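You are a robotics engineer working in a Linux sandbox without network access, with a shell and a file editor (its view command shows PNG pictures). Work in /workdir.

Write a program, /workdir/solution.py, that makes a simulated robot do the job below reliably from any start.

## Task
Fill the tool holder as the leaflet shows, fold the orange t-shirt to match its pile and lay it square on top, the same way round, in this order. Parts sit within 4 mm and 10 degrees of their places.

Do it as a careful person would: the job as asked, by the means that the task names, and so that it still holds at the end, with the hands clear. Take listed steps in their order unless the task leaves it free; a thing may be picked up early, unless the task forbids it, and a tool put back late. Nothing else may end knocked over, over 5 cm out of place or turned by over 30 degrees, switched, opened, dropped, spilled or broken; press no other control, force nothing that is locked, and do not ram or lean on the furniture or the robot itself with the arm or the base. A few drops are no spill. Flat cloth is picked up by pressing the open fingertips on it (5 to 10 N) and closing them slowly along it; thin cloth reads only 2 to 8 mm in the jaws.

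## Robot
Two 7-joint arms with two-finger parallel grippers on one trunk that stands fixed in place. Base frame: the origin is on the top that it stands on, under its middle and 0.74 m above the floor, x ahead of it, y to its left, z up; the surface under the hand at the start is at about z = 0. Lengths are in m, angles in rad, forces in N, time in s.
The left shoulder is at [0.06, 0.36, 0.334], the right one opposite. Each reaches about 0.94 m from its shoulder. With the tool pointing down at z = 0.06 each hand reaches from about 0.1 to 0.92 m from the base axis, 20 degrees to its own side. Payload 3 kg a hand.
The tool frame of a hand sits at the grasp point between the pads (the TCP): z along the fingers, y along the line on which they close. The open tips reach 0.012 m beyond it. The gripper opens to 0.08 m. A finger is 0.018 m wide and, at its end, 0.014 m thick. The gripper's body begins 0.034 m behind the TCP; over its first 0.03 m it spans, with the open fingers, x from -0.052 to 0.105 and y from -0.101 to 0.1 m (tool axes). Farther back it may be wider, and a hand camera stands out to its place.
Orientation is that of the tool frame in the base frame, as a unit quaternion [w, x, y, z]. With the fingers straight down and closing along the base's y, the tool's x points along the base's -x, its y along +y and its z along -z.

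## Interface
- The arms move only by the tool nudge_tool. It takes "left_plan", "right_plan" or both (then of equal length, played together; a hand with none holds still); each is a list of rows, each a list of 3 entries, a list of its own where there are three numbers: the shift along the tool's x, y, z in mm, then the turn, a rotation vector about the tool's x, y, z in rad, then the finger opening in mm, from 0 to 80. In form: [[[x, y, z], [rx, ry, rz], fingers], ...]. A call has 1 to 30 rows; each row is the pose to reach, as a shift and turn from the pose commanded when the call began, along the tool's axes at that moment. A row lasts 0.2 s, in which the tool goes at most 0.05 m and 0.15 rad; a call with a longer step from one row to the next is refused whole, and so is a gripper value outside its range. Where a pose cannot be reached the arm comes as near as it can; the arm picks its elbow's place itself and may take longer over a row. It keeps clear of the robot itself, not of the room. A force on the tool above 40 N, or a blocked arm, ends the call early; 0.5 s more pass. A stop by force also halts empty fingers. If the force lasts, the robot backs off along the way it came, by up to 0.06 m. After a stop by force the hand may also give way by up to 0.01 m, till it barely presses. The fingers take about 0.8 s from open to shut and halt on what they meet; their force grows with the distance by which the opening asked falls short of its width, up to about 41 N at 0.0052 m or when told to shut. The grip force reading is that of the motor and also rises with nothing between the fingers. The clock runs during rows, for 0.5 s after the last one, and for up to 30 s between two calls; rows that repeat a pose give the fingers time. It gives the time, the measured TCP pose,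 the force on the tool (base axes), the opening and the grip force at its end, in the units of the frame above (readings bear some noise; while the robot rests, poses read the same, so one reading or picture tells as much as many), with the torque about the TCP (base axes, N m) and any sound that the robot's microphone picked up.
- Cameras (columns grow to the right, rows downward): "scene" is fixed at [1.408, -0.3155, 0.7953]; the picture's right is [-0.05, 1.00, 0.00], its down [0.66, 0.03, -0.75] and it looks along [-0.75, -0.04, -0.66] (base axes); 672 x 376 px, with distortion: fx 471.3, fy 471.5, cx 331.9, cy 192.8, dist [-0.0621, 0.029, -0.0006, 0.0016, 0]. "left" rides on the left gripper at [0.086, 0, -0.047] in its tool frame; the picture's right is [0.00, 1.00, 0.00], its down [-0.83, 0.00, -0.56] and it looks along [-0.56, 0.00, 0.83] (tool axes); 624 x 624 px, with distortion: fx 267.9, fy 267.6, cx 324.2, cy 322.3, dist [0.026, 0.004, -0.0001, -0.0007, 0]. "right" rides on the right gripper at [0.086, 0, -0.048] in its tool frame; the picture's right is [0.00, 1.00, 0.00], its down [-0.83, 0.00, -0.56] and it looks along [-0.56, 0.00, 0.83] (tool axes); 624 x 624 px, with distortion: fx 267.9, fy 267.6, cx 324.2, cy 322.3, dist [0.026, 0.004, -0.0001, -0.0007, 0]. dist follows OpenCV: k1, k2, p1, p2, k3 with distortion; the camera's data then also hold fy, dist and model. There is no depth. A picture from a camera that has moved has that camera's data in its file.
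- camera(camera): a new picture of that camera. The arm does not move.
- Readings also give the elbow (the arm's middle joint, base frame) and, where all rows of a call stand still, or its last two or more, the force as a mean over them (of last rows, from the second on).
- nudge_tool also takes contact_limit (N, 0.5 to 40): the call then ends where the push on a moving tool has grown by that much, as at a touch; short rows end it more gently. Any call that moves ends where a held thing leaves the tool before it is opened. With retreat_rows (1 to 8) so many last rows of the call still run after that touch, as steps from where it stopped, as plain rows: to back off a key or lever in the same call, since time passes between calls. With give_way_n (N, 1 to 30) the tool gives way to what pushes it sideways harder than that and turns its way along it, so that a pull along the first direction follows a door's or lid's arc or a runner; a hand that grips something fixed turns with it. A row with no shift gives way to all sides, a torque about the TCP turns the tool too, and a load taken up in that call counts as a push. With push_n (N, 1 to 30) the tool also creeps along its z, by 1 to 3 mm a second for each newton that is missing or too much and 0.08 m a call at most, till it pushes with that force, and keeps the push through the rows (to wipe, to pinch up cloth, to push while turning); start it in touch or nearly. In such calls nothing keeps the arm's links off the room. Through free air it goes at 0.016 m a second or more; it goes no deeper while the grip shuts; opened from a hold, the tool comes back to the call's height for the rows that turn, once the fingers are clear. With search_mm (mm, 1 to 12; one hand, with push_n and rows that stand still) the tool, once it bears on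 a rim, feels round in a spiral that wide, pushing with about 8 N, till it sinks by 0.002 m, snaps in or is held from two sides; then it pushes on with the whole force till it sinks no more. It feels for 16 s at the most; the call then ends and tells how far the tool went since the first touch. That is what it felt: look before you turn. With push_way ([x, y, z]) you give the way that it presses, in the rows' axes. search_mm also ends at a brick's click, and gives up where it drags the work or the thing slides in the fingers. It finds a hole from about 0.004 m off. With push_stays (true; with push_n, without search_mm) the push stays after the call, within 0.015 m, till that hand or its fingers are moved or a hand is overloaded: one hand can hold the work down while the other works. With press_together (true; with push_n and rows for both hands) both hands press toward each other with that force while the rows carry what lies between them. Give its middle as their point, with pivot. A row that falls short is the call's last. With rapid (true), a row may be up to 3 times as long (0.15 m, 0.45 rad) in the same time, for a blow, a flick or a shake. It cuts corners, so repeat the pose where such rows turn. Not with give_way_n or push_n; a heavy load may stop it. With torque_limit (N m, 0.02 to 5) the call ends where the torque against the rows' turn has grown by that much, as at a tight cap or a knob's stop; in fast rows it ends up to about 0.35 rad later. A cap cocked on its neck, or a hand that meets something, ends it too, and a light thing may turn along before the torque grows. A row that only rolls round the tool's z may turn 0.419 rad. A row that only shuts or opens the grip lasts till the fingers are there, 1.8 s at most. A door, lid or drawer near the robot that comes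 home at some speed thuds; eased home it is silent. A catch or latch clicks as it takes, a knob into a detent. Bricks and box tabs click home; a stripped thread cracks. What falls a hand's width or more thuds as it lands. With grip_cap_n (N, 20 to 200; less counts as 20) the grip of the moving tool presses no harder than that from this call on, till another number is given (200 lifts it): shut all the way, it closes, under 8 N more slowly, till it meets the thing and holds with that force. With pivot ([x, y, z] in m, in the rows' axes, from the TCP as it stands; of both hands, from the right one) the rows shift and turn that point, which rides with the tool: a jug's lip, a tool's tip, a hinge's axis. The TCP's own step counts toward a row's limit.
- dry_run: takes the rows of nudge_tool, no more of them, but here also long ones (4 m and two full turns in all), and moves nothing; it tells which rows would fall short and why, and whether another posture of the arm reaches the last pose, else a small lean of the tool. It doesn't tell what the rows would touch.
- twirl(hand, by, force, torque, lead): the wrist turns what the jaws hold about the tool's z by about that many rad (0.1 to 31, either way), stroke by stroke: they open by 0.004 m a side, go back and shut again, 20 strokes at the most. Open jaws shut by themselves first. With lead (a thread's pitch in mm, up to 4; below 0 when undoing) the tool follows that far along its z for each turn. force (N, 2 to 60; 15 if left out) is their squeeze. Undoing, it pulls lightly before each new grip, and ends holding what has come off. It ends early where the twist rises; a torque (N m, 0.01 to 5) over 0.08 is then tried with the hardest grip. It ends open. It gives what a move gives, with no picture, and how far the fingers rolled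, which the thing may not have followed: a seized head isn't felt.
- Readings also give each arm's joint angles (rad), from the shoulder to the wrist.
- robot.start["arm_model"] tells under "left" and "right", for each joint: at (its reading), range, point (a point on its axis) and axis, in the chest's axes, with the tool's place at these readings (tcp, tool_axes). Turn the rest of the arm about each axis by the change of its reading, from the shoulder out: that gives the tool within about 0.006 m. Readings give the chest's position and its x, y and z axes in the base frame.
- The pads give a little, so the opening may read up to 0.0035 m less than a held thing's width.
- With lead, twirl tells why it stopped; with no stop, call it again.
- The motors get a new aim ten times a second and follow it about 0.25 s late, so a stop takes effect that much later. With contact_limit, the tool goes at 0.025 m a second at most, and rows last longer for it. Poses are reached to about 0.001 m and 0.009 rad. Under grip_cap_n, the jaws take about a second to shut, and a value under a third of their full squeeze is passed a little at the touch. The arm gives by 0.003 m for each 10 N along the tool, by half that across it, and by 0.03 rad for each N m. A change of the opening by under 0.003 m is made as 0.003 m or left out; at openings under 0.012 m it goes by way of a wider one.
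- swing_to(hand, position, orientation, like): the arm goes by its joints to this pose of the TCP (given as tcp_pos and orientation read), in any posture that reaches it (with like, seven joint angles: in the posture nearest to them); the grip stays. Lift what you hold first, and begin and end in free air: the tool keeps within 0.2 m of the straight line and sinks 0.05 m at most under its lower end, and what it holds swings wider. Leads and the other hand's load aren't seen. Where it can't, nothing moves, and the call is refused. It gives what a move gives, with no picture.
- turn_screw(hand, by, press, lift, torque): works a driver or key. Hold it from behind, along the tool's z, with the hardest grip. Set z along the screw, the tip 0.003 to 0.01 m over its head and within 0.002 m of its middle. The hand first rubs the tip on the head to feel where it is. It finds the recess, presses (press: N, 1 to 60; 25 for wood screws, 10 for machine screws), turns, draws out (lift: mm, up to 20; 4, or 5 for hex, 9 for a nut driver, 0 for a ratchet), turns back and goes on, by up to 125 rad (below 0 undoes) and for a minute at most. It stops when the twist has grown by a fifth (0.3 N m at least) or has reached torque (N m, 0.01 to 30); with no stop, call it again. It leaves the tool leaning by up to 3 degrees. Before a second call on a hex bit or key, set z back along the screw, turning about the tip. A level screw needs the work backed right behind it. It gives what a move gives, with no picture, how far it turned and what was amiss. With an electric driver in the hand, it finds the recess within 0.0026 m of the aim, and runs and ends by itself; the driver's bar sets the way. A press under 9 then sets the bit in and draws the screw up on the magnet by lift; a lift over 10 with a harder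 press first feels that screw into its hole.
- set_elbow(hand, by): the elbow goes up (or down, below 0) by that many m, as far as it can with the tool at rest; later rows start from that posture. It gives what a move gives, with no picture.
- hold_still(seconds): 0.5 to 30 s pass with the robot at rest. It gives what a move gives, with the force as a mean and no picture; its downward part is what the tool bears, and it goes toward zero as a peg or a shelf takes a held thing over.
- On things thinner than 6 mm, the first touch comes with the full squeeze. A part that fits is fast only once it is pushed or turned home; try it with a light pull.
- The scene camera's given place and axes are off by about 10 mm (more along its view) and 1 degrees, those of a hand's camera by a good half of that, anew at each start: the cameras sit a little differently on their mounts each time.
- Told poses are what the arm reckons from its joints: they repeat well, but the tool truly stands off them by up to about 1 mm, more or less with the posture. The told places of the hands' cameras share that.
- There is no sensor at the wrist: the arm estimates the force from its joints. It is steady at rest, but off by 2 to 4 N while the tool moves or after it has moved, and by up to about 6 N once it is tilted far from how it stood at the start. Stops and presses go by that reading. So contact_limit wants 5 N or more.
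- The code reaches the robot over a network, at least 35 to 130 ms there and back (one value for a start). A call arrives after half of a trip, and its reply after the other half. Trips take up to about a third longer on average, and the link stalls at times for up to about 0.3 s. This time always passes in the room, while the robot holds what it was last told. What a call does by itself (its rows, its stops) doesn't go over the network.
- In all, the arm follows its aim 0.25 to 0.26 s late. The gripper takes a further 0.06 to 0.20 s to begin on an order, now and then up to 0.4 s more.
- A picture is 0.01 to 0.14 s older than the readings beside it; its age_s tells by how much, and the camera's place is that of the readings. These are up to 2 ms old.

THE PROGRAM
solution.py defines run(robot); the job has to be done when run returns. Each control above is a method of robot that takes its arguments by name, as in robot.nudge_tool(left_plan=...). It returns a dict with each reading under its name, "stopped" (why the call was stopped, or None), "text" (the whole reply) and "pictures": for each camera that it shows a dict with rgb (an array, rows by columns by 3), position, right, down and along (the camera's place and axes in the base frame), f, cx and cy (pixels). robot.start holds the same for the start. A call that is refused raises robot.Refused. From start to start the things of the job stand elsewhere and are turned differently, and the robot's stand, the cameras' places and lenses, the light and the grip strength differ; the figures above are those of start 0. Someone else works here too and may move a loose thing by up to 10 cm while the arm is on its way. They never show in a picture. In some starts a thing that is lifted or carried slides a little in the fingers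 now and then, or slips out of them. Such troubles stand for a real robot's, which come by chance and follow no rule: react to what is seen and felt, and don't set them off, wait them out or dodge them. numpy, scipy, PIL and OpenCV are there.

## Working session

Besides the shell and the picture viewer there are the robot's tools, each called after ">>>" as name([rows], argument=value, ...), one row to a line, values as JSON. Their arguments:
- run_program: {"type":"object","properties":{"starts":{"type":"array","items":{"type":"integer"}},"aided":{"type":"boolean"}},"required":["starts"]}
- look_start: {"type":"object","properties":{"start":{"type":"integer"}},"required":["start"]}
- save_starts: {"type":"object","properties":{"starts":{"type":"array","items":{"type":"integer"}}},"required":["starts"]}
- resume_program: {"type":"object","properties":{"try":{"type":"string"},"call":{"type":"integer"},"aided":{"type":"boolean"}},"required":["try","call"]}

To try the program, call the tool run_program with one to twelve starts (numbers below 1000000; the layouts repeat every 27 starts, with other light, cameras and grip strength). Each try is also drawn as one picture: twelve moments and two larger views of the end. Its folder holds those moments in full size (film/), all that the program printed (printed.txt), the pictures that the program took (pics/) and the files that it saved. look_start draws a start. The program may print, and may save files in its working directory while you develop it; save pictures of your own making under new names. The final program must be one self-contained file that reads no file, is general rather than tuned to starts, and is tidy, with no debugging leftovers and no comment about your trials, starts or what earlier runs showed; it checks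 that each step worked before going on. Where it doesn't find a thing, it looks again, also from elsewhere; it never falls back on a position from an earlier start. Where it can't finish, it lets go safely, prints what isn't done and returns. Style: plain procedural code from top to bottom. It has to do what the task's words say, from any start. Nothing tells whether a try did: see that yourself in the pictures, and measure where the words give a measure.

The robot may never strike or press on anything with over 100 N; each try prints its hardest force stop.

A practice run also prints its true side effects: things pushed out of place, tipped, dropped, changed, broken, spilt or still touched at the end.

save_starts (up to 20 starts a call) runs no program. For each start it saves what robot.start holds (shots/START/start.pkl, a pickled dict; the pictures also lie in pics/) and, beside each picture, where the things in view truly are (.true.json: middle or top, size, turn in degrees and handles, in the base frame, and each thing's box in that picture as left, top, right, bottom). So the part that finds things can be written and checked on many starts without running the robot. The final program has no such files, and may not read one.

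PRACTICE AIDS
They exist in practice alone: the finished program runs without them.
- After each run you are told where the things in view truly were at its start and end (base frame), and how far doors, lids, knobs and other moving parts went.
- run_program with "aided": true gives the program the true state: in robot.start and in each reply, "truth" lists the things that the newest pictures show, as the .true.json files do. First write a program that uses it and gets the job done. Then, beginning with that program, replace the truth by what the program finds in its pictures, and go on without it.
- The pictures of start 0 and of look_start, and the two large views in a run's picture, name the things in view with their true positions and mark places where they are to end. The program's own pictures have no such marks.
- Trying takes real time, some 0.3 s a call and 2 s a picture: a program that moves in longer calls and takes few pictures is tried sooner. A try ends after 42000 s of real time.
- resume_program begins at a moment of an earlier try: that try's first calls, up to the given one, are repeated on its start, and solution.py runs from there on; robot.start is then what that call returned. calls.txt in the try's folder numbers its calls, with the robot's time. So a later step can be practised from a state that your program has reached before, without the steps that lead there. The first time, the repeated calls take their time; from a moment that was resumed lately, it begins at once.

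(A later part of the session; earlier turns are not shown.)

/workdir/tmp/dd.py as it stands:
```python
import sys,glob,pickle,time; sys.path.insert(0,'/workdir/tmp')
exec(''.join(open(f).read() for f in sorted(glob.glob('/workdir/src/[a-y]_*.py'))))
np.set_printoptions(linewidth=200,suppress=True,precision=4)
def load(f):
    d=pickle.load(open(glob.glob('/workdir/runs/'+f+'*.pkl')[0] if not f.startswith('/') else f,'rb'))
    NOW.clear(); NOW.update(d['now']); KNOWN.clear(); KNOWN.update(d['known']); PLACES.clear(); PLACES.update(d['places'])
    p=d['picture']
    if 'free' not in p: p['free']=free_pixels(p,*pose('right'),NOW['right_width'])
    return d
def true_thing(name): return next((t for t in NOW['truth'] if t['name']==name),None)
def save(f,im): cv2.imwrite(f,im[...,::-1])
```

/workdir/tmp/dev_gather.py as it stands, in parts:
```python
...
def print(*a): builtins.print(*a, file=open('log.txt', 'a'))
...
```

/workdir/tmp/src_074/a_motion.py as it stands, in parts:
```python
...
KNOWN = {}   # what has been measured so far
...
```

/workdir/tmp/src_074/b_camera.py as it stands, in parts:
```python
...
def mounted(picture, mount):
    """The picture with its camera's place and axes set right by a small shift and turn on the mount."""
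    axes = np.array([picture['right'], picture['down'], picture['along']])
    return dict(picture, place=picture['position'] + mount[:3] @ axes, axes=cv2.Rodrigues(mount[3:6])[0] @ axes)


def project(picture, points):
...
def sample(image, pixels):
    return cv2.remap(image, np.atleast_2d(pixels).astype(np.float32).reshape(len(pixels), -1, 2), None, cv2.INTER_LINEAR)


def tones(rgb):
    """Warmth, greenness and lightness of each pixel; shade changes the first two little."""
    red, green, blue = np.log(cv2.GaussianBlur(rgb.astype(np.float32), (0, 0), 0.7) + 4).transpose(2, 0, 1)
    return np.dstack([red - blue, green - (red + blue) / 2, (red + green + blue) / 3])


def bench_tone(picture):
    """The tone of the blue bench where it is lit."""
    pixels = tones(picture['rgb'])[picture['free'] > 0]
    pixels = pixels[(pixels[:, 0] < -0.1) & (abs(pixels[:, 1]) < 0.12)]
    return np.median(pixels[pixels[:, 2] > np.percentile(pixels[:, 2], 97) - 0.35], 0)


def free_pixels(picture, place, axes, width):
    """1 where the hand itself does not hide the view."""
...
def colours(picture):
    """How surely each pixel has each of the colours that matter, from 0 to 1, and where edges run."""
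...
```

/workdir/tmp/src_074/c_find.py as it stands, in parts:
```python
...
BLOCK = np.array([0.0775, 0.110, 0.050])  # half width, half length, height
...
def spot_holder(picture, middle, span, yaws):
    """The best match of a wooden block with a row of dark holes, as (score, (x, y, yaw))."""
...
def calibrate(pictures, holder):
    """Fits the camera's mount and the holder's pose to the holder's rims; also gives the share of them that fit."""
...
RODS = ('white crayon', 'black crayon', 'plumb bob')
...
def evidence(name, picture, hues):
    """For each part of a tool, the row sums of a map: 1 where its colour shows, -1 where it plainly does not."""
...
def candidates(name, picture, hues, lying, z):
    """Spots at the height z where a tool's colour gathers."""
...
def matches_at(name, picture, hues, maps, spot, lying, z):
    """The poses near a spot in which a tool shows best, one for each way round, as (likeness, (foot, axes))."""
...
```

View /workdir/tmp/o1.png

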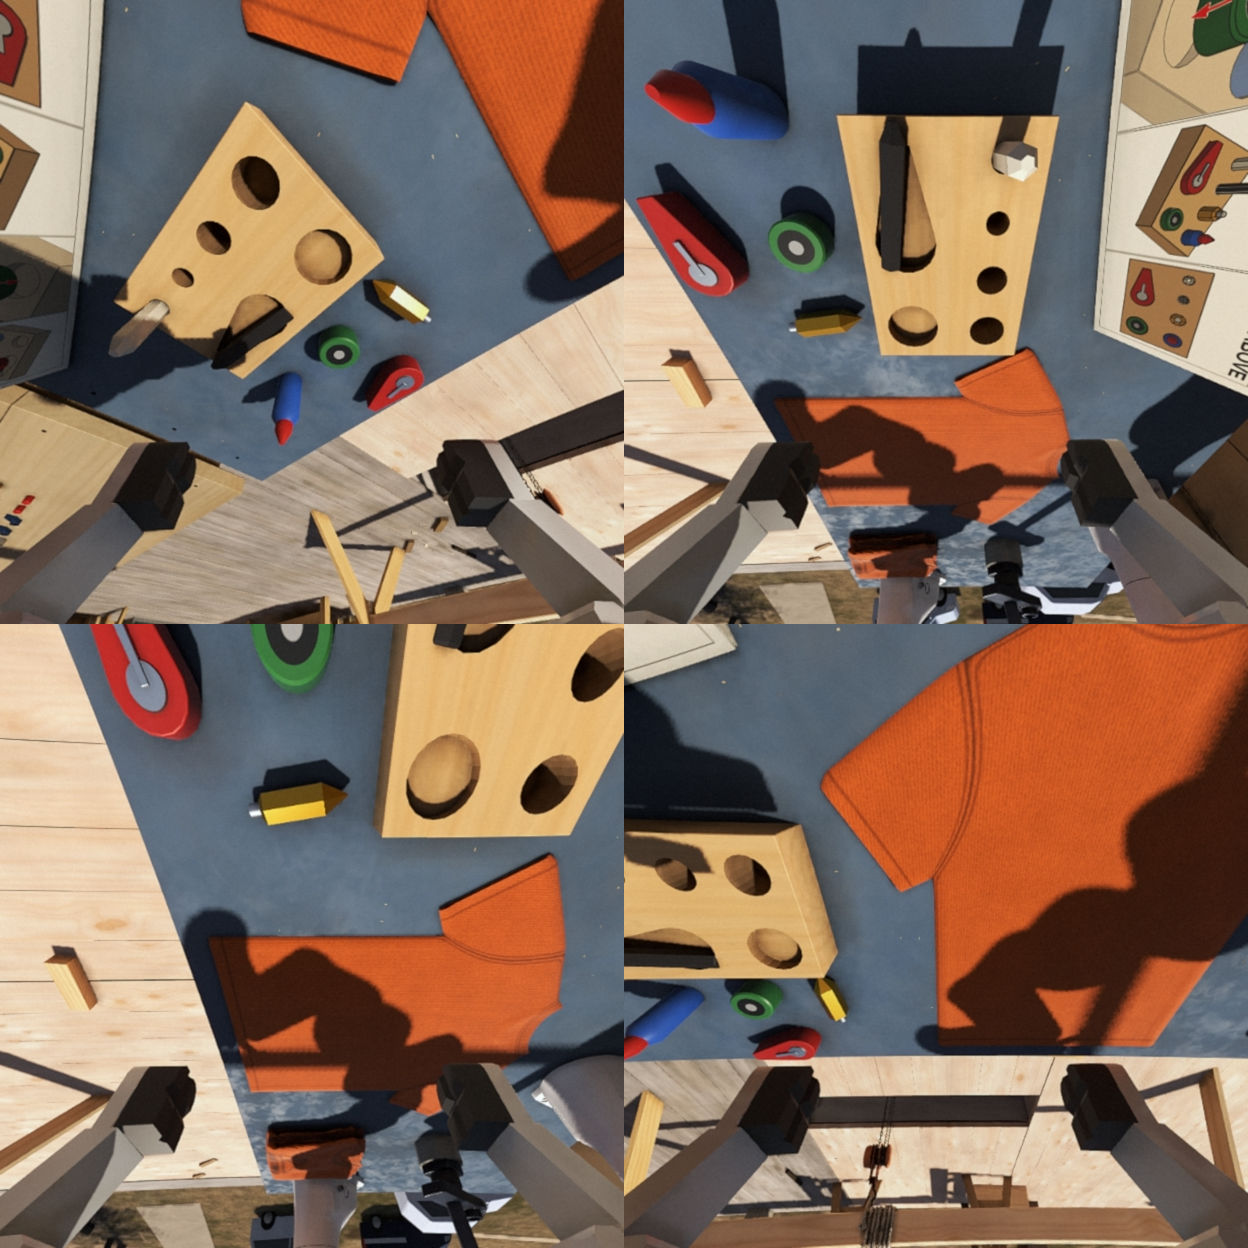

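View /workdir/tmp/o.png

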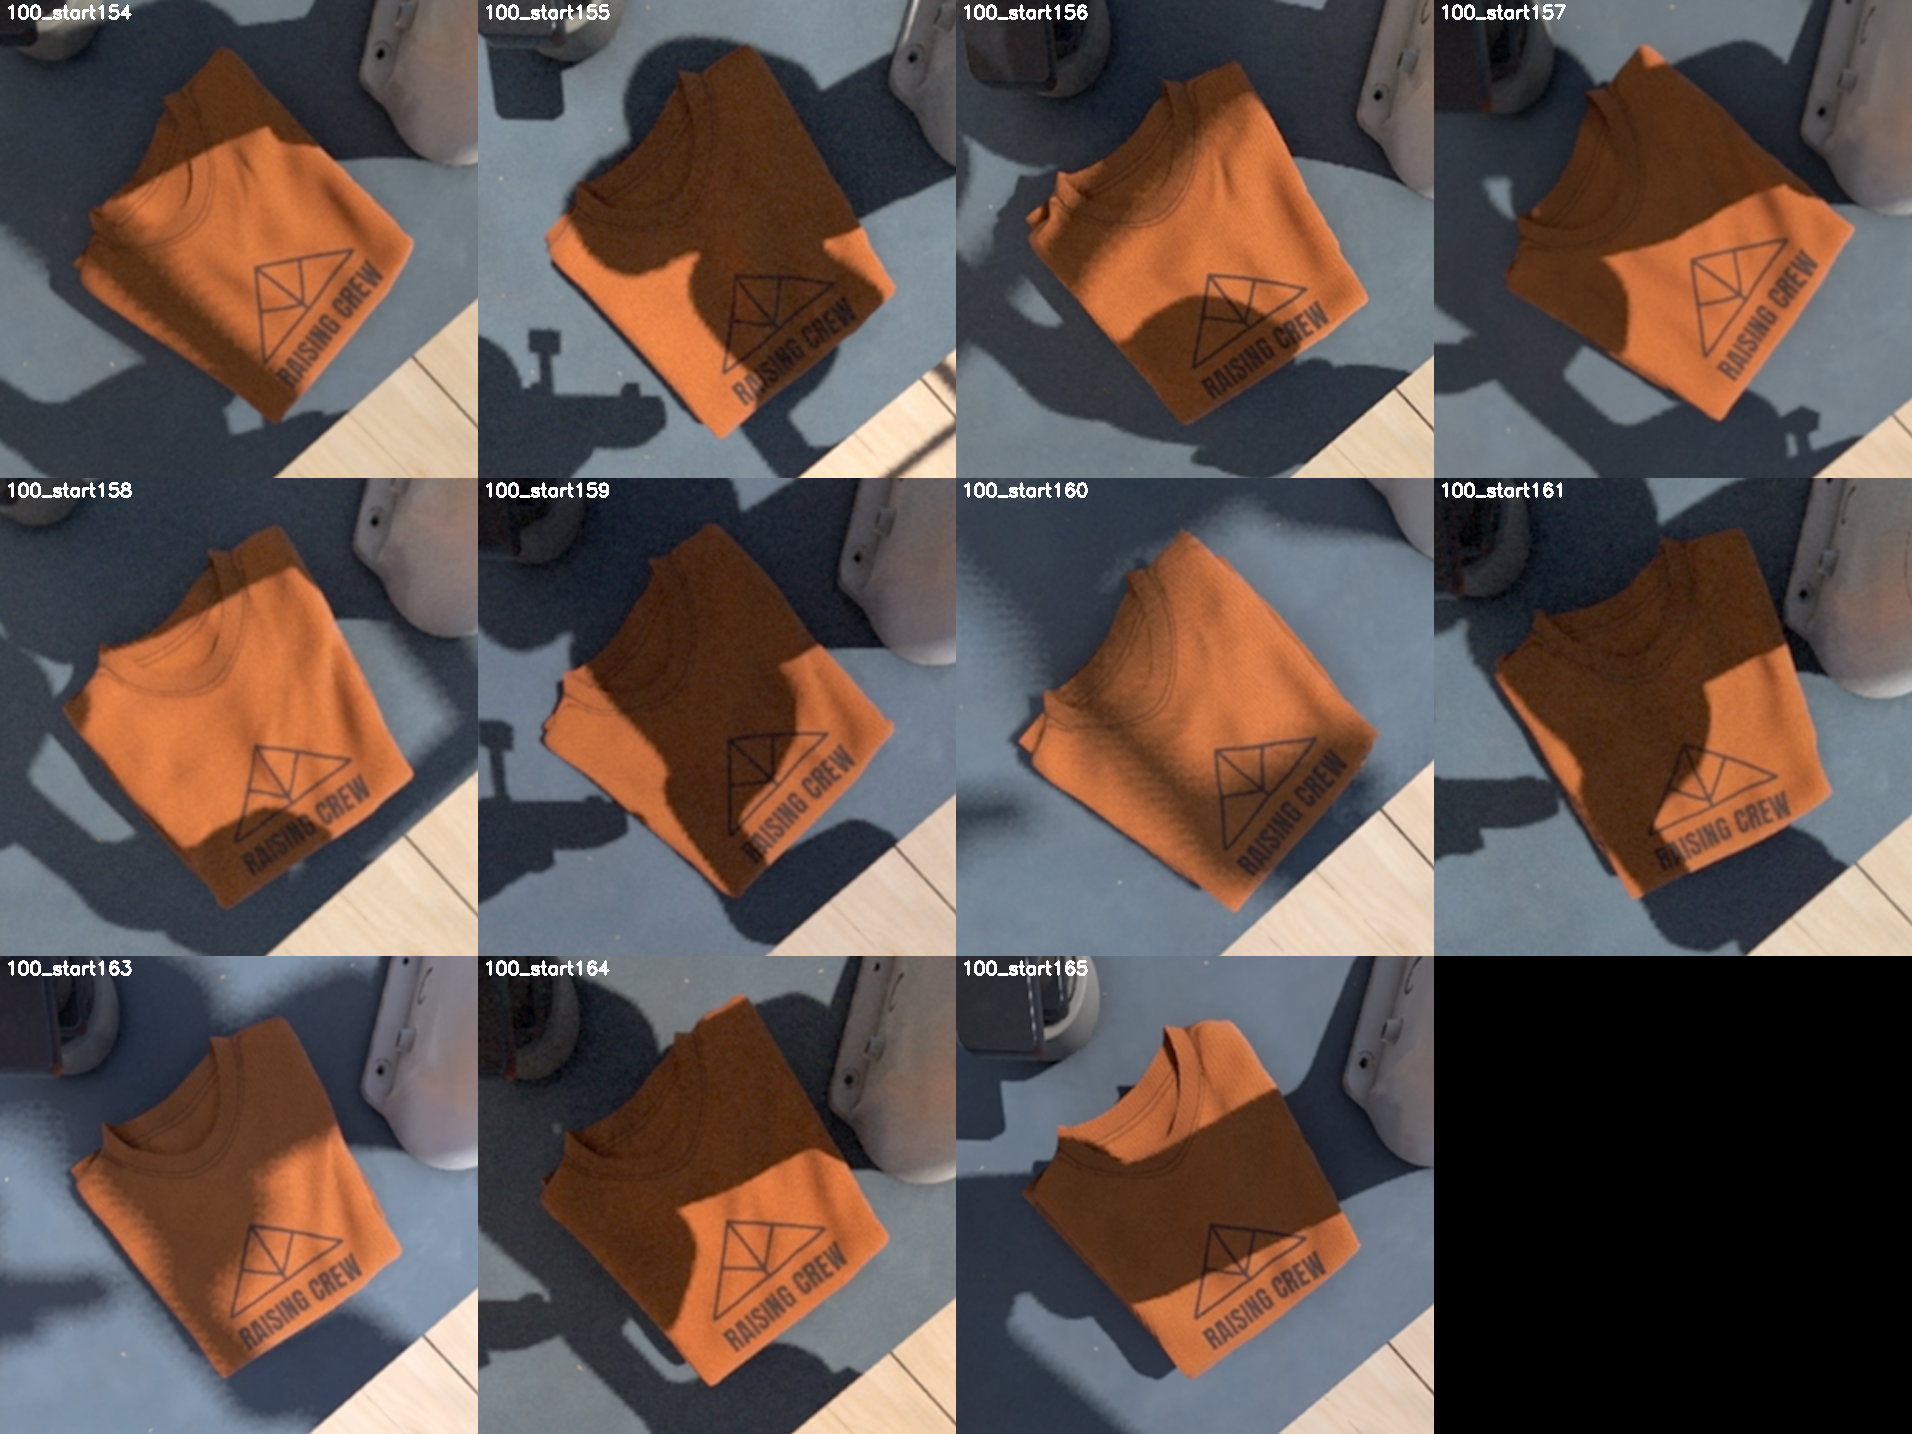

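```bash
cd /workdir; cat tmp/dev_log.py tmp/dev_res.py; cat > tmp/onholder.py <<'E'
exec(open('/workdir/tmp/dd.py').read())
import json
def pic(run,n,mount=np.zeros(6)):
    j=json.load(open(f'/workdir/runs/{run}/pics/{n}_right.json'))
    p={k:(np.array(v) if isinstance(v,list) else v) for k,v in j.items()}
    p['rgb']=cv2.imread(f'/workdir/runs/{run}/pics/{n}_right.png')[...,::-1].copy()
    q=mounted(p,np.zeros(6))
    cam=np.array([[0,1,0],[-0.83,0,-0.56],[-0.56,0,0.83]]); cam/=np.linalg.norm(cam,axis=1,keepdims=True)
    hand=q['axes'].T@cam
    place=q['place']-hand@[0.086,0,-0.048]
    p=mounted(p,mount); p['free']=free_pixels(p,place,hand,0.08)
    return p
def setup(run,names=('004','008','011','015')):
    ps=[pic(run,n) for n in names]
    s,h=spot_holder(ps[0],np.array([0.68,-0.42]),0.25,np.radians(np.arange(0,360,5)))
    KNOWN['holder']=h
    m,h,share=calibrate(ps,h); KNOWN.update(mount=m,holder=h,bench=bench_tone(ps[0])); print(m,h,share)
    return m
if __name__=='__main__':
    run='100_start162'; m=setup(run); name='black crayon'
    ims=[]
    for n in ('083','092'):
        p=pic(run,n,m); hues=colours(p); maps=evidence(name,p,hues)
        ims.append(np.hstack([p['rgb'],np.dstack([hues['grey']*255]*3).astype(np.uint8)]))
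        for spot in candidates(name,p,hues,True,0.05):
            print(n,spot,[(round(s,2),(pl[0]+0.056*pl[1][:,2]).round(3)) for s,pl in matches_at(name,p,hues,maps,spot,True,0.05)])
        px=project(p,np.array([[0.778,-0.497,0.06]]))
        print(sample(tones(p['rgb'])-KNOWN['bench'].astype(np.float32),px), sample(p['rgb'],px))
    save('/workdir/tmp/o.png',np.vstack(ims))
E
python3 tmp/onholder.py
```

```text
import pickle, builtins, sys
LOG = []; CALLS = [0]
np.set_printoptions(precision=4, suppress=True, linewidth=200)
def log(*a): builtins.print(*a, file=open('log.txt', 'a'))
def _stack():
    f, names = sys._getframe(2), []
    while f and f.f_code.co_name != 'run':
        if f.f_code.co_name not in ('play', 'swing_in_parts', 'g', 'photo'): names.append(f'{f.f_code.co_name}:{f.f_lineno}')
        f = f.f_back
    return '>'.join(names[::-1])
def _wrap(robot):
    class R:
        start, Refused = robot.start, robot.Refused
        def __getattr__(self, k):
            f = getattr(robot, k)
            def g(**kw):
                CALLS[0] += 1
                try: r = f(**kw)
                except robot.Refused as e:
                    log(CALLS[0], 'REFUSED', k, _stack(), str(e)[:200]); raise
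                if k == 'camera': NOW['truth'] = r.get('truth', [])
                elif k != 'dry_run':
                    r.pop('truth', None)
                    hands = [h for h in HANDS if h + '_plan' in kw or kw.get('hand') == h]
                    log(CALLS[0], r['clock'], _stack(), *[f"| {h[0]} {r[h + '_tcp_pos']} F{r[h + '_contact_force']} w{r[h + '_width']}" for h in hands])
                    if r['stopped']: log('      STOP' if 'contact_limit' not in kw else '      touch', r['stopped'][:600 if 'contact_limit' not in kw else 160])
                    extra = [l for l in r['text'].split('\n') if any(w in l for w in ('sound', 'heard', 'went', 'short', 'thud', 'click', 'reach'))]
                    if extra: log('      text', [e[:160] for e in extra])
                return r
            return g
    return R()

_photo = photo
def photo(robot):
    p = _photo(robot); f = sys._getframe(1)
    keep = {k: f.f_locals[k] for k in ('name', 'hold', 'inserted') if k in f.f_locals}
    tag = f.f_code.co_name
    pickle.dump(dict(picture={k: v for k, v in p.items() if k != 'free'}, now={k: v for k, v in NOW.items() if k != 'pictures'}, known=KNOWN, places=PLACES, done=DONE, tag=tag, call=CALLS[0], **keep), open('%02d_%s.pkl' % (len(LOG), tag), 'wb')); LOG.append(tag)
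    log(CALLS[0], 'PHOTO', len(LOG) - 1, tag, keep.get('name'))
    return p
def _staged(name):
    f = globals()[name]
    def g(*a):
        shirt = f(*a); KNOWN['_shirt'] = shirt
        pickle.dump(dict(known=KNOWN), open('state_%03d_%s.pkl' % (CALLS[0], name), 'wb')); log('STATE', name, CALLS[0])
        return shirt
    globals()[name] = g
for _n in ('measure_shirt', 'measure_pile'): _staged(_n)
def _init(robot):
    NOW.update(robot.start); GRIP.update({h: 1000 * NOW[h + '_width'] for h in HANDS})
    if 'arm_model' in robot.start: KNOWN.update(arms=robot.start['arm_model'], mount=np.zeros(6))
    return _wrap(robot)

import glob, os
def _load(robot):
    best = None
    for f in glob.glob('/workdir/runs/06[7-9]_*/log.txt') + glob.glob('/workdir/runs/0[7-9]*/log.txt'):
        if not glob.glob(os.path.dirname(f) + '/00_find_holder.pkl'): continue
        for line in open(f):
            w = line.split()
            m = re.search(r'\| ([lr]) (\[[^\]]*\])', line)
            if m and w[0].isdigit():
                hand = dict(l='left', r='right')[m[1]]
                d = abs(float(w[1]) - robot.start['clock']) / 200 + np.linalg.norm(np.array(eval(m[2])) - robot.start[hand + '_tcp_pos'])
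                if best is None or d < best[0]: best = d, os.path.dirname(f), int(w[0])
    d, folder, call = best
    states = [f for f in sorted(glob.glob(folder + '/state_*')) if int(os.path.basename(f)[6:9]) <= call + 1]
    KNOWN.update(pickle.load(open(states[-1], 'rb'))['known'])
    shirts = [f for f in states if 'shirt' in f]
    shirt = pickle.load(open(shirts[-1], 'rb'))['known']['_shirt'] if shirts else None
    log('RESUME', d, folder, call, states[-1])
    return _init(robot), shirt

def side_views(robot, tag):
    m, sq, _ = KNOWN['pile']; h = heading(sq[:, 0])
    travel(robot, 'right', m + sq @ [0.05, -0.3, 0.25], down(h + 45), obstacles())
    set_fingers(robot, 'left', 80)
    travel(robot, 'left', m + sq @ [0.2, 0, 0.135], down(h + 180, 35), obstacles())
    time.sleep(0.3)
    p = robot.camera(camera='left')['pictures']['left']
    pickle.dump((mounted(p, np.zeros(6)), KNOWN['pile']), open(f'side_{tag}_a.pkl', 'wb'))
    park_left(robot)
    set_fingers(robot, 'right', 80)
    travel(robot, 'right', m + sq @ [0, -0.19, 0.135], down(h + 90, 35), obstacles())
    pickle.dump((_photo(robot), KNOWN['pile']), open(f'side_{tag}_b.pkl', 'wb'))
    rise(robot, 'right', 0.25)

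def top_view(robot, tag):
    outline, p = look_down(robot, KNOWN['pile'][0], PILE_TOP, 0)
    pickle.dump((p, KNOWN['pile']), open(f'side_{tag}_c.pkl', 'wb'))

def views(robot, tag):
    m, sq, _ = KNOWN['pile']; h = heading(sq[:, 0])
    rise(robot, 'right', 0.15)
    travel(robot, 'right', m + sq @ [0.05, -0.3, 0.25], down(h + 45), obstacles())
    set_fingers(robot, 'left', 80)
    travel(robot, 'left', m + sq @ [0.22, 0, 0.145], down(h + 180, 35), obstacles())
    time.sleep(0.3)
    p = robot.camera(camera='left')['pictures']['left']
    pickle.dump((mounted(p, np.zeros(6)), KNOWN['pile']), open(f'side_{tag}_a.pkl', 'wb'))
    top_view(robot, tag)

def report(tag):
    m, sq, size = KNOWN['pile']
    for t in NOW.get('truth', []):
        if t['name'] == 'orange t-shirt':
            log('TRUTH', tag, {k: ((np.array(v) - m) @ sq).round(3).tolist() if np.shape(v)[-1:] == (3,) and k != 'size' else v for k, v in t.items() if k not in ('name', 'box')})
[ 0.0022 -0.0033  0.0093 -0.0031 -0.0077 -0.0025] [ 0.7091 -0.4931  0.7843] 0.9327354260089686
083 [ 0.7586 -0.4734  0.06  ] [(np.float64(0.3), array([ 0.774, -0.496,  0.059])), (np.float64(0.38), array([ 0.776, -0.5  ,  0.059]))]
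083 [ 0.7946 -0.5222  0.06  ] [(np.float64(0.3), array([ 0.774, -0.496,  0.059])), (np.float64(0.38), array([ 0.776, -0.499,  0.059]))]
083 [ 0.7436 -0.5858  0.06  ] []
[[[ 0.3609 -0.0337 -1.0332]]] [[[37 34 33]]]
092 [ 0.7671 -0.4819  0.06  ] [(np.float64(0.42), array([ 0.776, -0.497,  0.059])), (np.float64(0.43), array([ 0.778, -0.499,  0.059]))]
092 [ 0.733  -0.5879  0.06  ] []
092 [ 0.608  -0.4456  0.06  ] []
092 [ 0.6823 -0.3799  0.06  ] [(np.float64(-0.1), array([ 0.116, -0.045,  0.059]))]
[[[ 0.3583 -0.0382 -0.789 ]]] [[[48 44 43]]]
```

View /workdir/tmp/o.png

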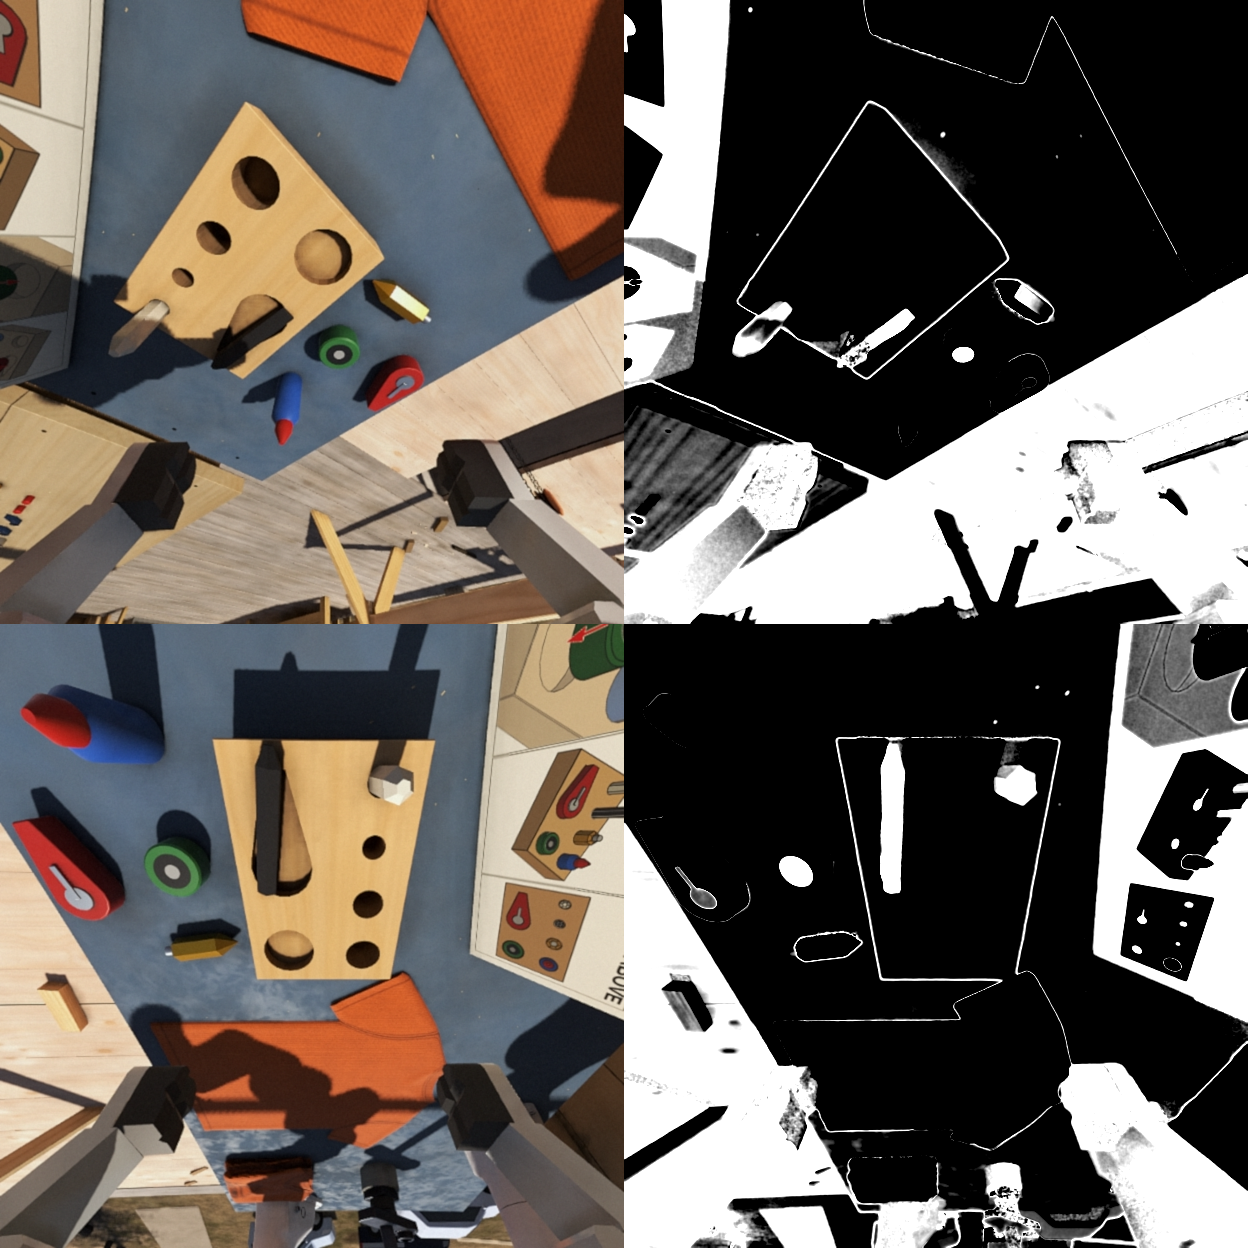

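```bash
cd /workdir; nproc; cat > tmp/false.py <<'E'
exec(open('/workdir/tmp/dd.py').read())
from multiprocessing import Pool
def best(name,p,hues):
    maps,m=evidence(name,p,hues),[(-1,None)]
    for lying, z in product([True] if name in RODS else [False, True] if name == 'chalk flask' else [False], (0, BLOCK[2])):
        for spot in candidates(name,p,hues,lying,z):
            m+=matches_at(name,p,hues,maps,spot,lying,z)
    return max(m,key=lambda a:a[0])
def job(f):
    d=load(f); p=d['picture']; hues=colours(p); out=[]
    names=[n for n in RODS if n in d['done']]
    if 'start146' in f and d['call']>85: names.append('plumb bob')
    for n in names:
        s,pl=best(n,p,hues)
        if pl is not None: out.append((n,round(float(s),2),f[14:],(pl[0]+0.05*pl[1][:,2]).round(3).tolist()))
    return out
if __name__=='__main__':
    fs=sorted(glob.glob('/workdir/runs/099_*/*_look_round.pkl'))
    with Pool(4) as P: R=sum(P.map(job,fs),[])
    for n in RODS:
        r=sorted([x for x in R if x[0]==n],key=lambda x:-x[1]); print(n,len(r))
        for x in r[:8]: print('  ',x)
E
OMP_NUM_THREADS=1 timeout 560 python3 tmp/false.py
```

```text
2
white crayon 75
   ('white crayon', 0.55, '099_start150/20_look_round.pkl', [1.141, -0.345, 0.009])
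   ('white crayon', 0.53, '099_start144/16_look_round.pkl', [1.115, -0.387, 0.009])
   ('white crayon', 0.52, '099_start150/16_look_round.pkl', [1.093, -0.38, 0.009])
   ('white crayon', 0.52, '099_start153/18_look_round.pkl', [0.786, -0.638, 0.009])
   ('white crayon', 0.51, '099_start141/10_look_round.pkl', [1.11, -0.322, 0.009])
   ('white crayon', 0.51, '099_start146/14_look_round.pkl', [1.131, -0.427, 0.009])
   ('white crayon', 0.51, '099_start150/22_look_round.pkl', [1.092, -0.381, 0.009])
   ('white crayon', 0.51, '099_start153/08_look_round.pkl', [0.786, -0.637, 0.009])
black crayon 60
   ('black crayon', 0.67, '099_start146/14_look_round.pkl', [0.978, -0.114, 0.009])
   ('black crayon', 0.62, '099_start136/10_look_round.pkl', [0.981, -0.003, 0.009])
   ('black crayon', 0.61, '099_start136/14_look_round.pkl', [0.977, 0.001, 0.009])
   ('black crayon', 0.54, '099_start131/14_look_round.pkl', [0.757, -0.606, 0.009])
   ('black crayon', 0.53, '099_start131/10_look_round.pkl', [0.756, -0.605, 0.009])
   ('black crayon', 0.53, '099_start131/12_look_round.pkl', [0.757, -0.605, 0.009])
   ('black crayon', 0.51, '099_start131/16_look_round.pkl', [0.757, -0.605, 0.009])
   ('black crayon', 0.5, '099_start152/16_look_round.pkl', [0.758, -0.606, 0.009])
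plumb bob 41
   ('plumb bob', 0.22, '099_start153/22_look_round.pkl', [0.799, -0.656, 0.012])
   ('plumb bob', 0.16, '099_start139/16_look_round.pkl', [0.799, -0.652, 0.012])
   ('plumb bob', 0.02, '099_start153/16_look_round.pkl', [0.814, -0.415, 0.012])
   ('plumb bob', 0.02, '099_start153/20_look_round.pkl', [0.811, -0.416, 0.012])
   ('plumb bob', 0.01, '099_start136/18_look_round.pkl', [0.685, -0.536, 0.062])
   ('plumb bob', 0.0, '099_start153/18_look_round.pkl', [0.813, -0.416, 0.012])
   ('plumb bob', -0.01, '099_start131/16_look_round.pkl', [0.686, -0.535, 0.062])
   ('plumb bob', -0.01, '099_start135/14_look_round.pkl', [0.681, -0.524, 0.062])
```

```bash
cd /workdir; sed -e 's/(0, BLOCK\[2\])):/(BLOCK[2],)):/' -e "s/for n in RODS if n in d\['done'\]/for n in SEATS if n not in d['done'] or n in RODS/" -e 's/    for n in RODS:/    for n in SEATS:/' -e "s/round(float(s),2),/round(float(s),2),n in d['done'],/" -e 's/r\[:8\]/r[:5]/' tmp/false.py > tmp/false2.py; OMP_NUM_THREADS=1 timeout 560 python3 tmp/false2.py; grep -l "left the tool" runs/*/log.txt | wc -l; for f in $(grep -l "left the tool" runs/*/log.txt); do grep -B1 "left the tool" $f | grep -v STOP | grep -v '^--' | sed "s|^|$(dirname $f | cut -c6-) |" | sed -E 's/seat_tool:[0-9]+>try_seating:[0-9]+>//; s/:[0-9]+//g' | cut -c1-150; done | tail -50
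```

```text
white crayon 77
   ('white crayon', 0.47, True, '099_start135/12_look_round.pkl', [1.149, -0.458, 0.059])
   ('white crayon', 0.46, True, '099_start146/10_look_round.pkl', [0.748, -0.594, 0.059])
   ('white crayon', 0.45, True, '099_start153/14_look_round.pkl', [0.747, -0.595, 0.059])
   ('white crayon', 0.45, True, '099_start153/16_look_round.pkl', [0.747, -0.595, 0.059])
   ('white crayon', 0.45, True, '099_start153/18_look_round.pkl', [0.747, -0.595, 0.059])
black crayon 76
   ('black crayon', 0.5, True, '099_start131/14_look_round.pkl', [0.734, -0.582, 0.059])
   ('black crayon', 0.49, True, '099_start131/12_look_round.pkl', [0.734, -0.582, 0.059])
   ('black crayon', 0.48, True, '099_start131/16_look_round.pkl', [0.734, -0.582, 0.059])
   ('black crayon', 0.47, True, '099_start131/10_look_round.pkl', [0.734, -0.582, 0.059])
   ('black crayon', 0.47, False, '099_start146/08_look_round.pkl', [0.74, -0.586, 0.059])
plumb bob 74
   ('plumb bob', 0.24, False, '099_start152/06_look_round.pkl', [0.738, -0.348, 0.062])
   ('plumb bob', 0.23, False, '099_start152/04_look_round.pkl', [0.738, -0.348, 0.062])
   ('plumb bob', 0.23, False, '099_start152/08_look_round.pkl', [0.738, -0.348, 0.062])
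   ('plumb bob', 0.06, False, '099_start153/10_look_round.pkl', [0.756, -0.605, 0.062])
   ('plumb bob', 0.04, False, '099_start153/08_look_round.pkl', [0.757, -0.608, 0.062])
chalk flask 10
   ('chalk flask', 0.09, False, '099_start135/14_look_round.pkl', [0.621, -0.461, 0.1])
   ('chalk flask', 0.09, False, '099_start144/12_look_round.pkl', [0.623, -0.462, 0.1])
   ('chalk flask', 0.09, False, '099_start152/12_look_round.pkl', [0.621, -0.458, 0.1])
   ('chalk flask', 0.08, False, '099_start131/12_look_round.pkl', [0.621, -0.46, 0.1])
   ('chalk flask', 0.08, False, '099_start150/14_look_round.pkl', [0.617, -0.462, 0.1])
chalk reel 36
   ('chalk reel', 0.4, False, '099_start150/20_look_round.pkl', [0.741, -0.478, 0.1])
   ('chalk reel', 0.38, False, '099_start134/16_look_round.pkl', [0.741, -0.478, 0.1])
   ('chalk reel', 0.38, False, '099_start136/16_look_round.pkl', [0.741, -0.481, 0.1])
   ('chalk reel', 0.37, False, '099_start131/14_look_round.pkl', [0.741, -0.479, 0.1])
   ('chalk reel', 0.37, False, '099_start152/14_look_round.pkl', [0.742, -0.478, 0.1])
pocket tape 11
   ('pocket tape', 0.38, False, '099_start136/18_look_round.pkl', [0.683, -0.42, 0.1])
   ('pocket tape', 0.37, False, '099_start134/18_look_round.pkl', [0.683, -0.418, 0.1])
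   ('pocket tape', 0.37, False, '099_start139/18_look_round.pkl', [0.683, -0.419, 0.1])
   ('pocket tape', 0.36, False, '099_start131/16_look_round.pkl', [0.681, -0.419, 0.1])
   ('pocket tape', 0.35, False, '099_start144/16_look_round.pkl', [0.681, -0.419, 0.1])
21
034_start13    9 pick_up 54.5 [0.61, -0.318, 0.009] yaw 139.0 tilt 90 in hand [27.6 -1.  17.5] w 0.0185
034_start13    stop 56.3 nudge_tool {} stopped in row 3 (right hand): the held thing left the tool; the commanded  [ 0.631 -0.294  0.047]
035_start20   put 0.77 z 0.016 heading 87
035_start20    stop 216.6 nudge_tool {} stopped in row 4 (right hand): the held thing left the tool; the commanded  [ 0.775 -0.312  0.14 ]
035_start24   put 0.77 z 0.016 heading 86
035_start24    stop 150.1 nudge_tool {} stopped in row 4 (right hand): the held thing left the tool; the commanded  [ 0.771 -0.296  0.137]
035_start24   aside
035_start24    stop 252.0 nudge_tool {} stopped in row 1 (right hand): the held thing left the tool; the commanded  [ 0.903 -0.342  0.08 ]
035_start26   put 0.77 z 0.016 heading 87
035_start26    stop 140.2 nudge_tool {} stopped in row 4 (right hand): the held thing left the tool; the commanded  [ 0.772 -0.308  0.151]
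036_start20   DROOP upright (1, array([-17. ,   0.7,  12.7])) w 0.0285 30.3 -1.4
036_start20    stop 547.3 nudge_tool {} stopped in row 3 (right hand): the held thing left the tool; the commanded  [ 0.768 -0.318  0.095]
054_start38   put 1.25 z 0.024 heading 87
054_start38    stop 133.8 nudge_tool {} stopped in row 4 (right hand): the held thing left the tool; the commanded  [ 0.801 -0.273  0.143]
054_start38   put 0.41 z 0.01 heading 87
054_start38    stop 229.4 nudge_tool {} stopped in row 4 (right hand): the held thing left the tool; the commanded  [ 0.879 -0.486  0.18 ]
056_start33   put 0.35 z 0.009 heading 87
056_start33    stop 55.0 swing_to {} stopped (right hand): the held thing left the tool; the commanded pose is now the measured one [ 0.779 -0.492  0.
056_start49   put 0.43 z 0.01 heading 87
056_start49    stop 221.9 nudge_tool {} stopped in row 4 (right hand): the held thing left the tool; the commanded pose is now the measured one [ 0.92
060_start55   aside
060_start55    stop 230.8 swing_to {} stopped (right hand): the held thing left the tool; the commanded pose is now the measured one [ 0.781 -0.29   0
062_start64 117 191.7 insert>carry>travel>rise>move | r [0.7017, -0.2424, 0.1258] F[1.0, -1.8, 0.6] w0.0
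062_start67 167 244.4 insert>carry>travel>rise>move | r [0.8672, -0.3287, 0.0667] F[-0.6, -1.1, 0.7] w0.0
067_start76 82 137.3 set_aside>carry>travel>rise>move | r [0.8147, -0.2897, 0.0903] F[2.0, 1.8, 0.2] w0.0
067_start76 262 405.2 insert>carry>travel>rise>move | r [0.8479, -0.377, 0.0619] F[0.1, 0.4, -1.5] w0.0
067_start77 146 238.7 pick_up>move | r [0.8951, -0.3377, 0.0589] F[-1.0, -0.3, 0.3] w0.007
067_start84 83 141.7 insert>carry>travel>rise>move | r [0.7834, -0.3005, 0.1803] F[-1.0, -1.2, -0.5] w0.0
067_start84 176 293.4 pick_up>move | r [0.9039, -0.3084, 0.0587] F[2.7, -0.7, 0.2] w0.02
074_start109 200 305.3 pick_up>move | r [0.8197, -0.4089, 0.0596] F[-0.7, -0.2, 0.5] w0.0031
074_start117 57 118.9 pick_up>move | r [0.6878, -0.2127, 0.0448] F[-0.6, 1.2, -1.1] w0.0
074_start117 199 334.9 insert>carry>travel>rise>move | r [0.8157, -0.406, 0.1188] F[-0.2, -0.5, -0.5] w0.0156
074_start119 218 344.2 pick_up>move | r [0.7991, -0.386, 0.0596] F[-1.2, -0.7, -1.0] w0.0178
099_start139 57 94.6 pick_up>move | r [0.7115, -0.2109, 0.0454] F[1.5, -1.6, -2.3] w0.0
099_start146 82 141.3 insert>carry>travel>rise>move | r [0.8013, -0.2716, 0.1806] F[2.3, -0.5, 1.2] w0.0
099_start150 194 289.6 insert>carry>travel>rise>move | r [0.6862, -0.2571, 0.1251] F[0.2, 0.8, -0.5] w0.0
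099_start153 80 134.7 insert>carry>travel>rise>move | r [0.781, -0.3293, 0.2091] F[-0.5, 1.5, -1.0] w0.0
099_start153 189 295.3 pick_up>move | r [0.8809, -0.3007, 0.0588] F[-1.4, 1.2, 2.4] w0.0304
```

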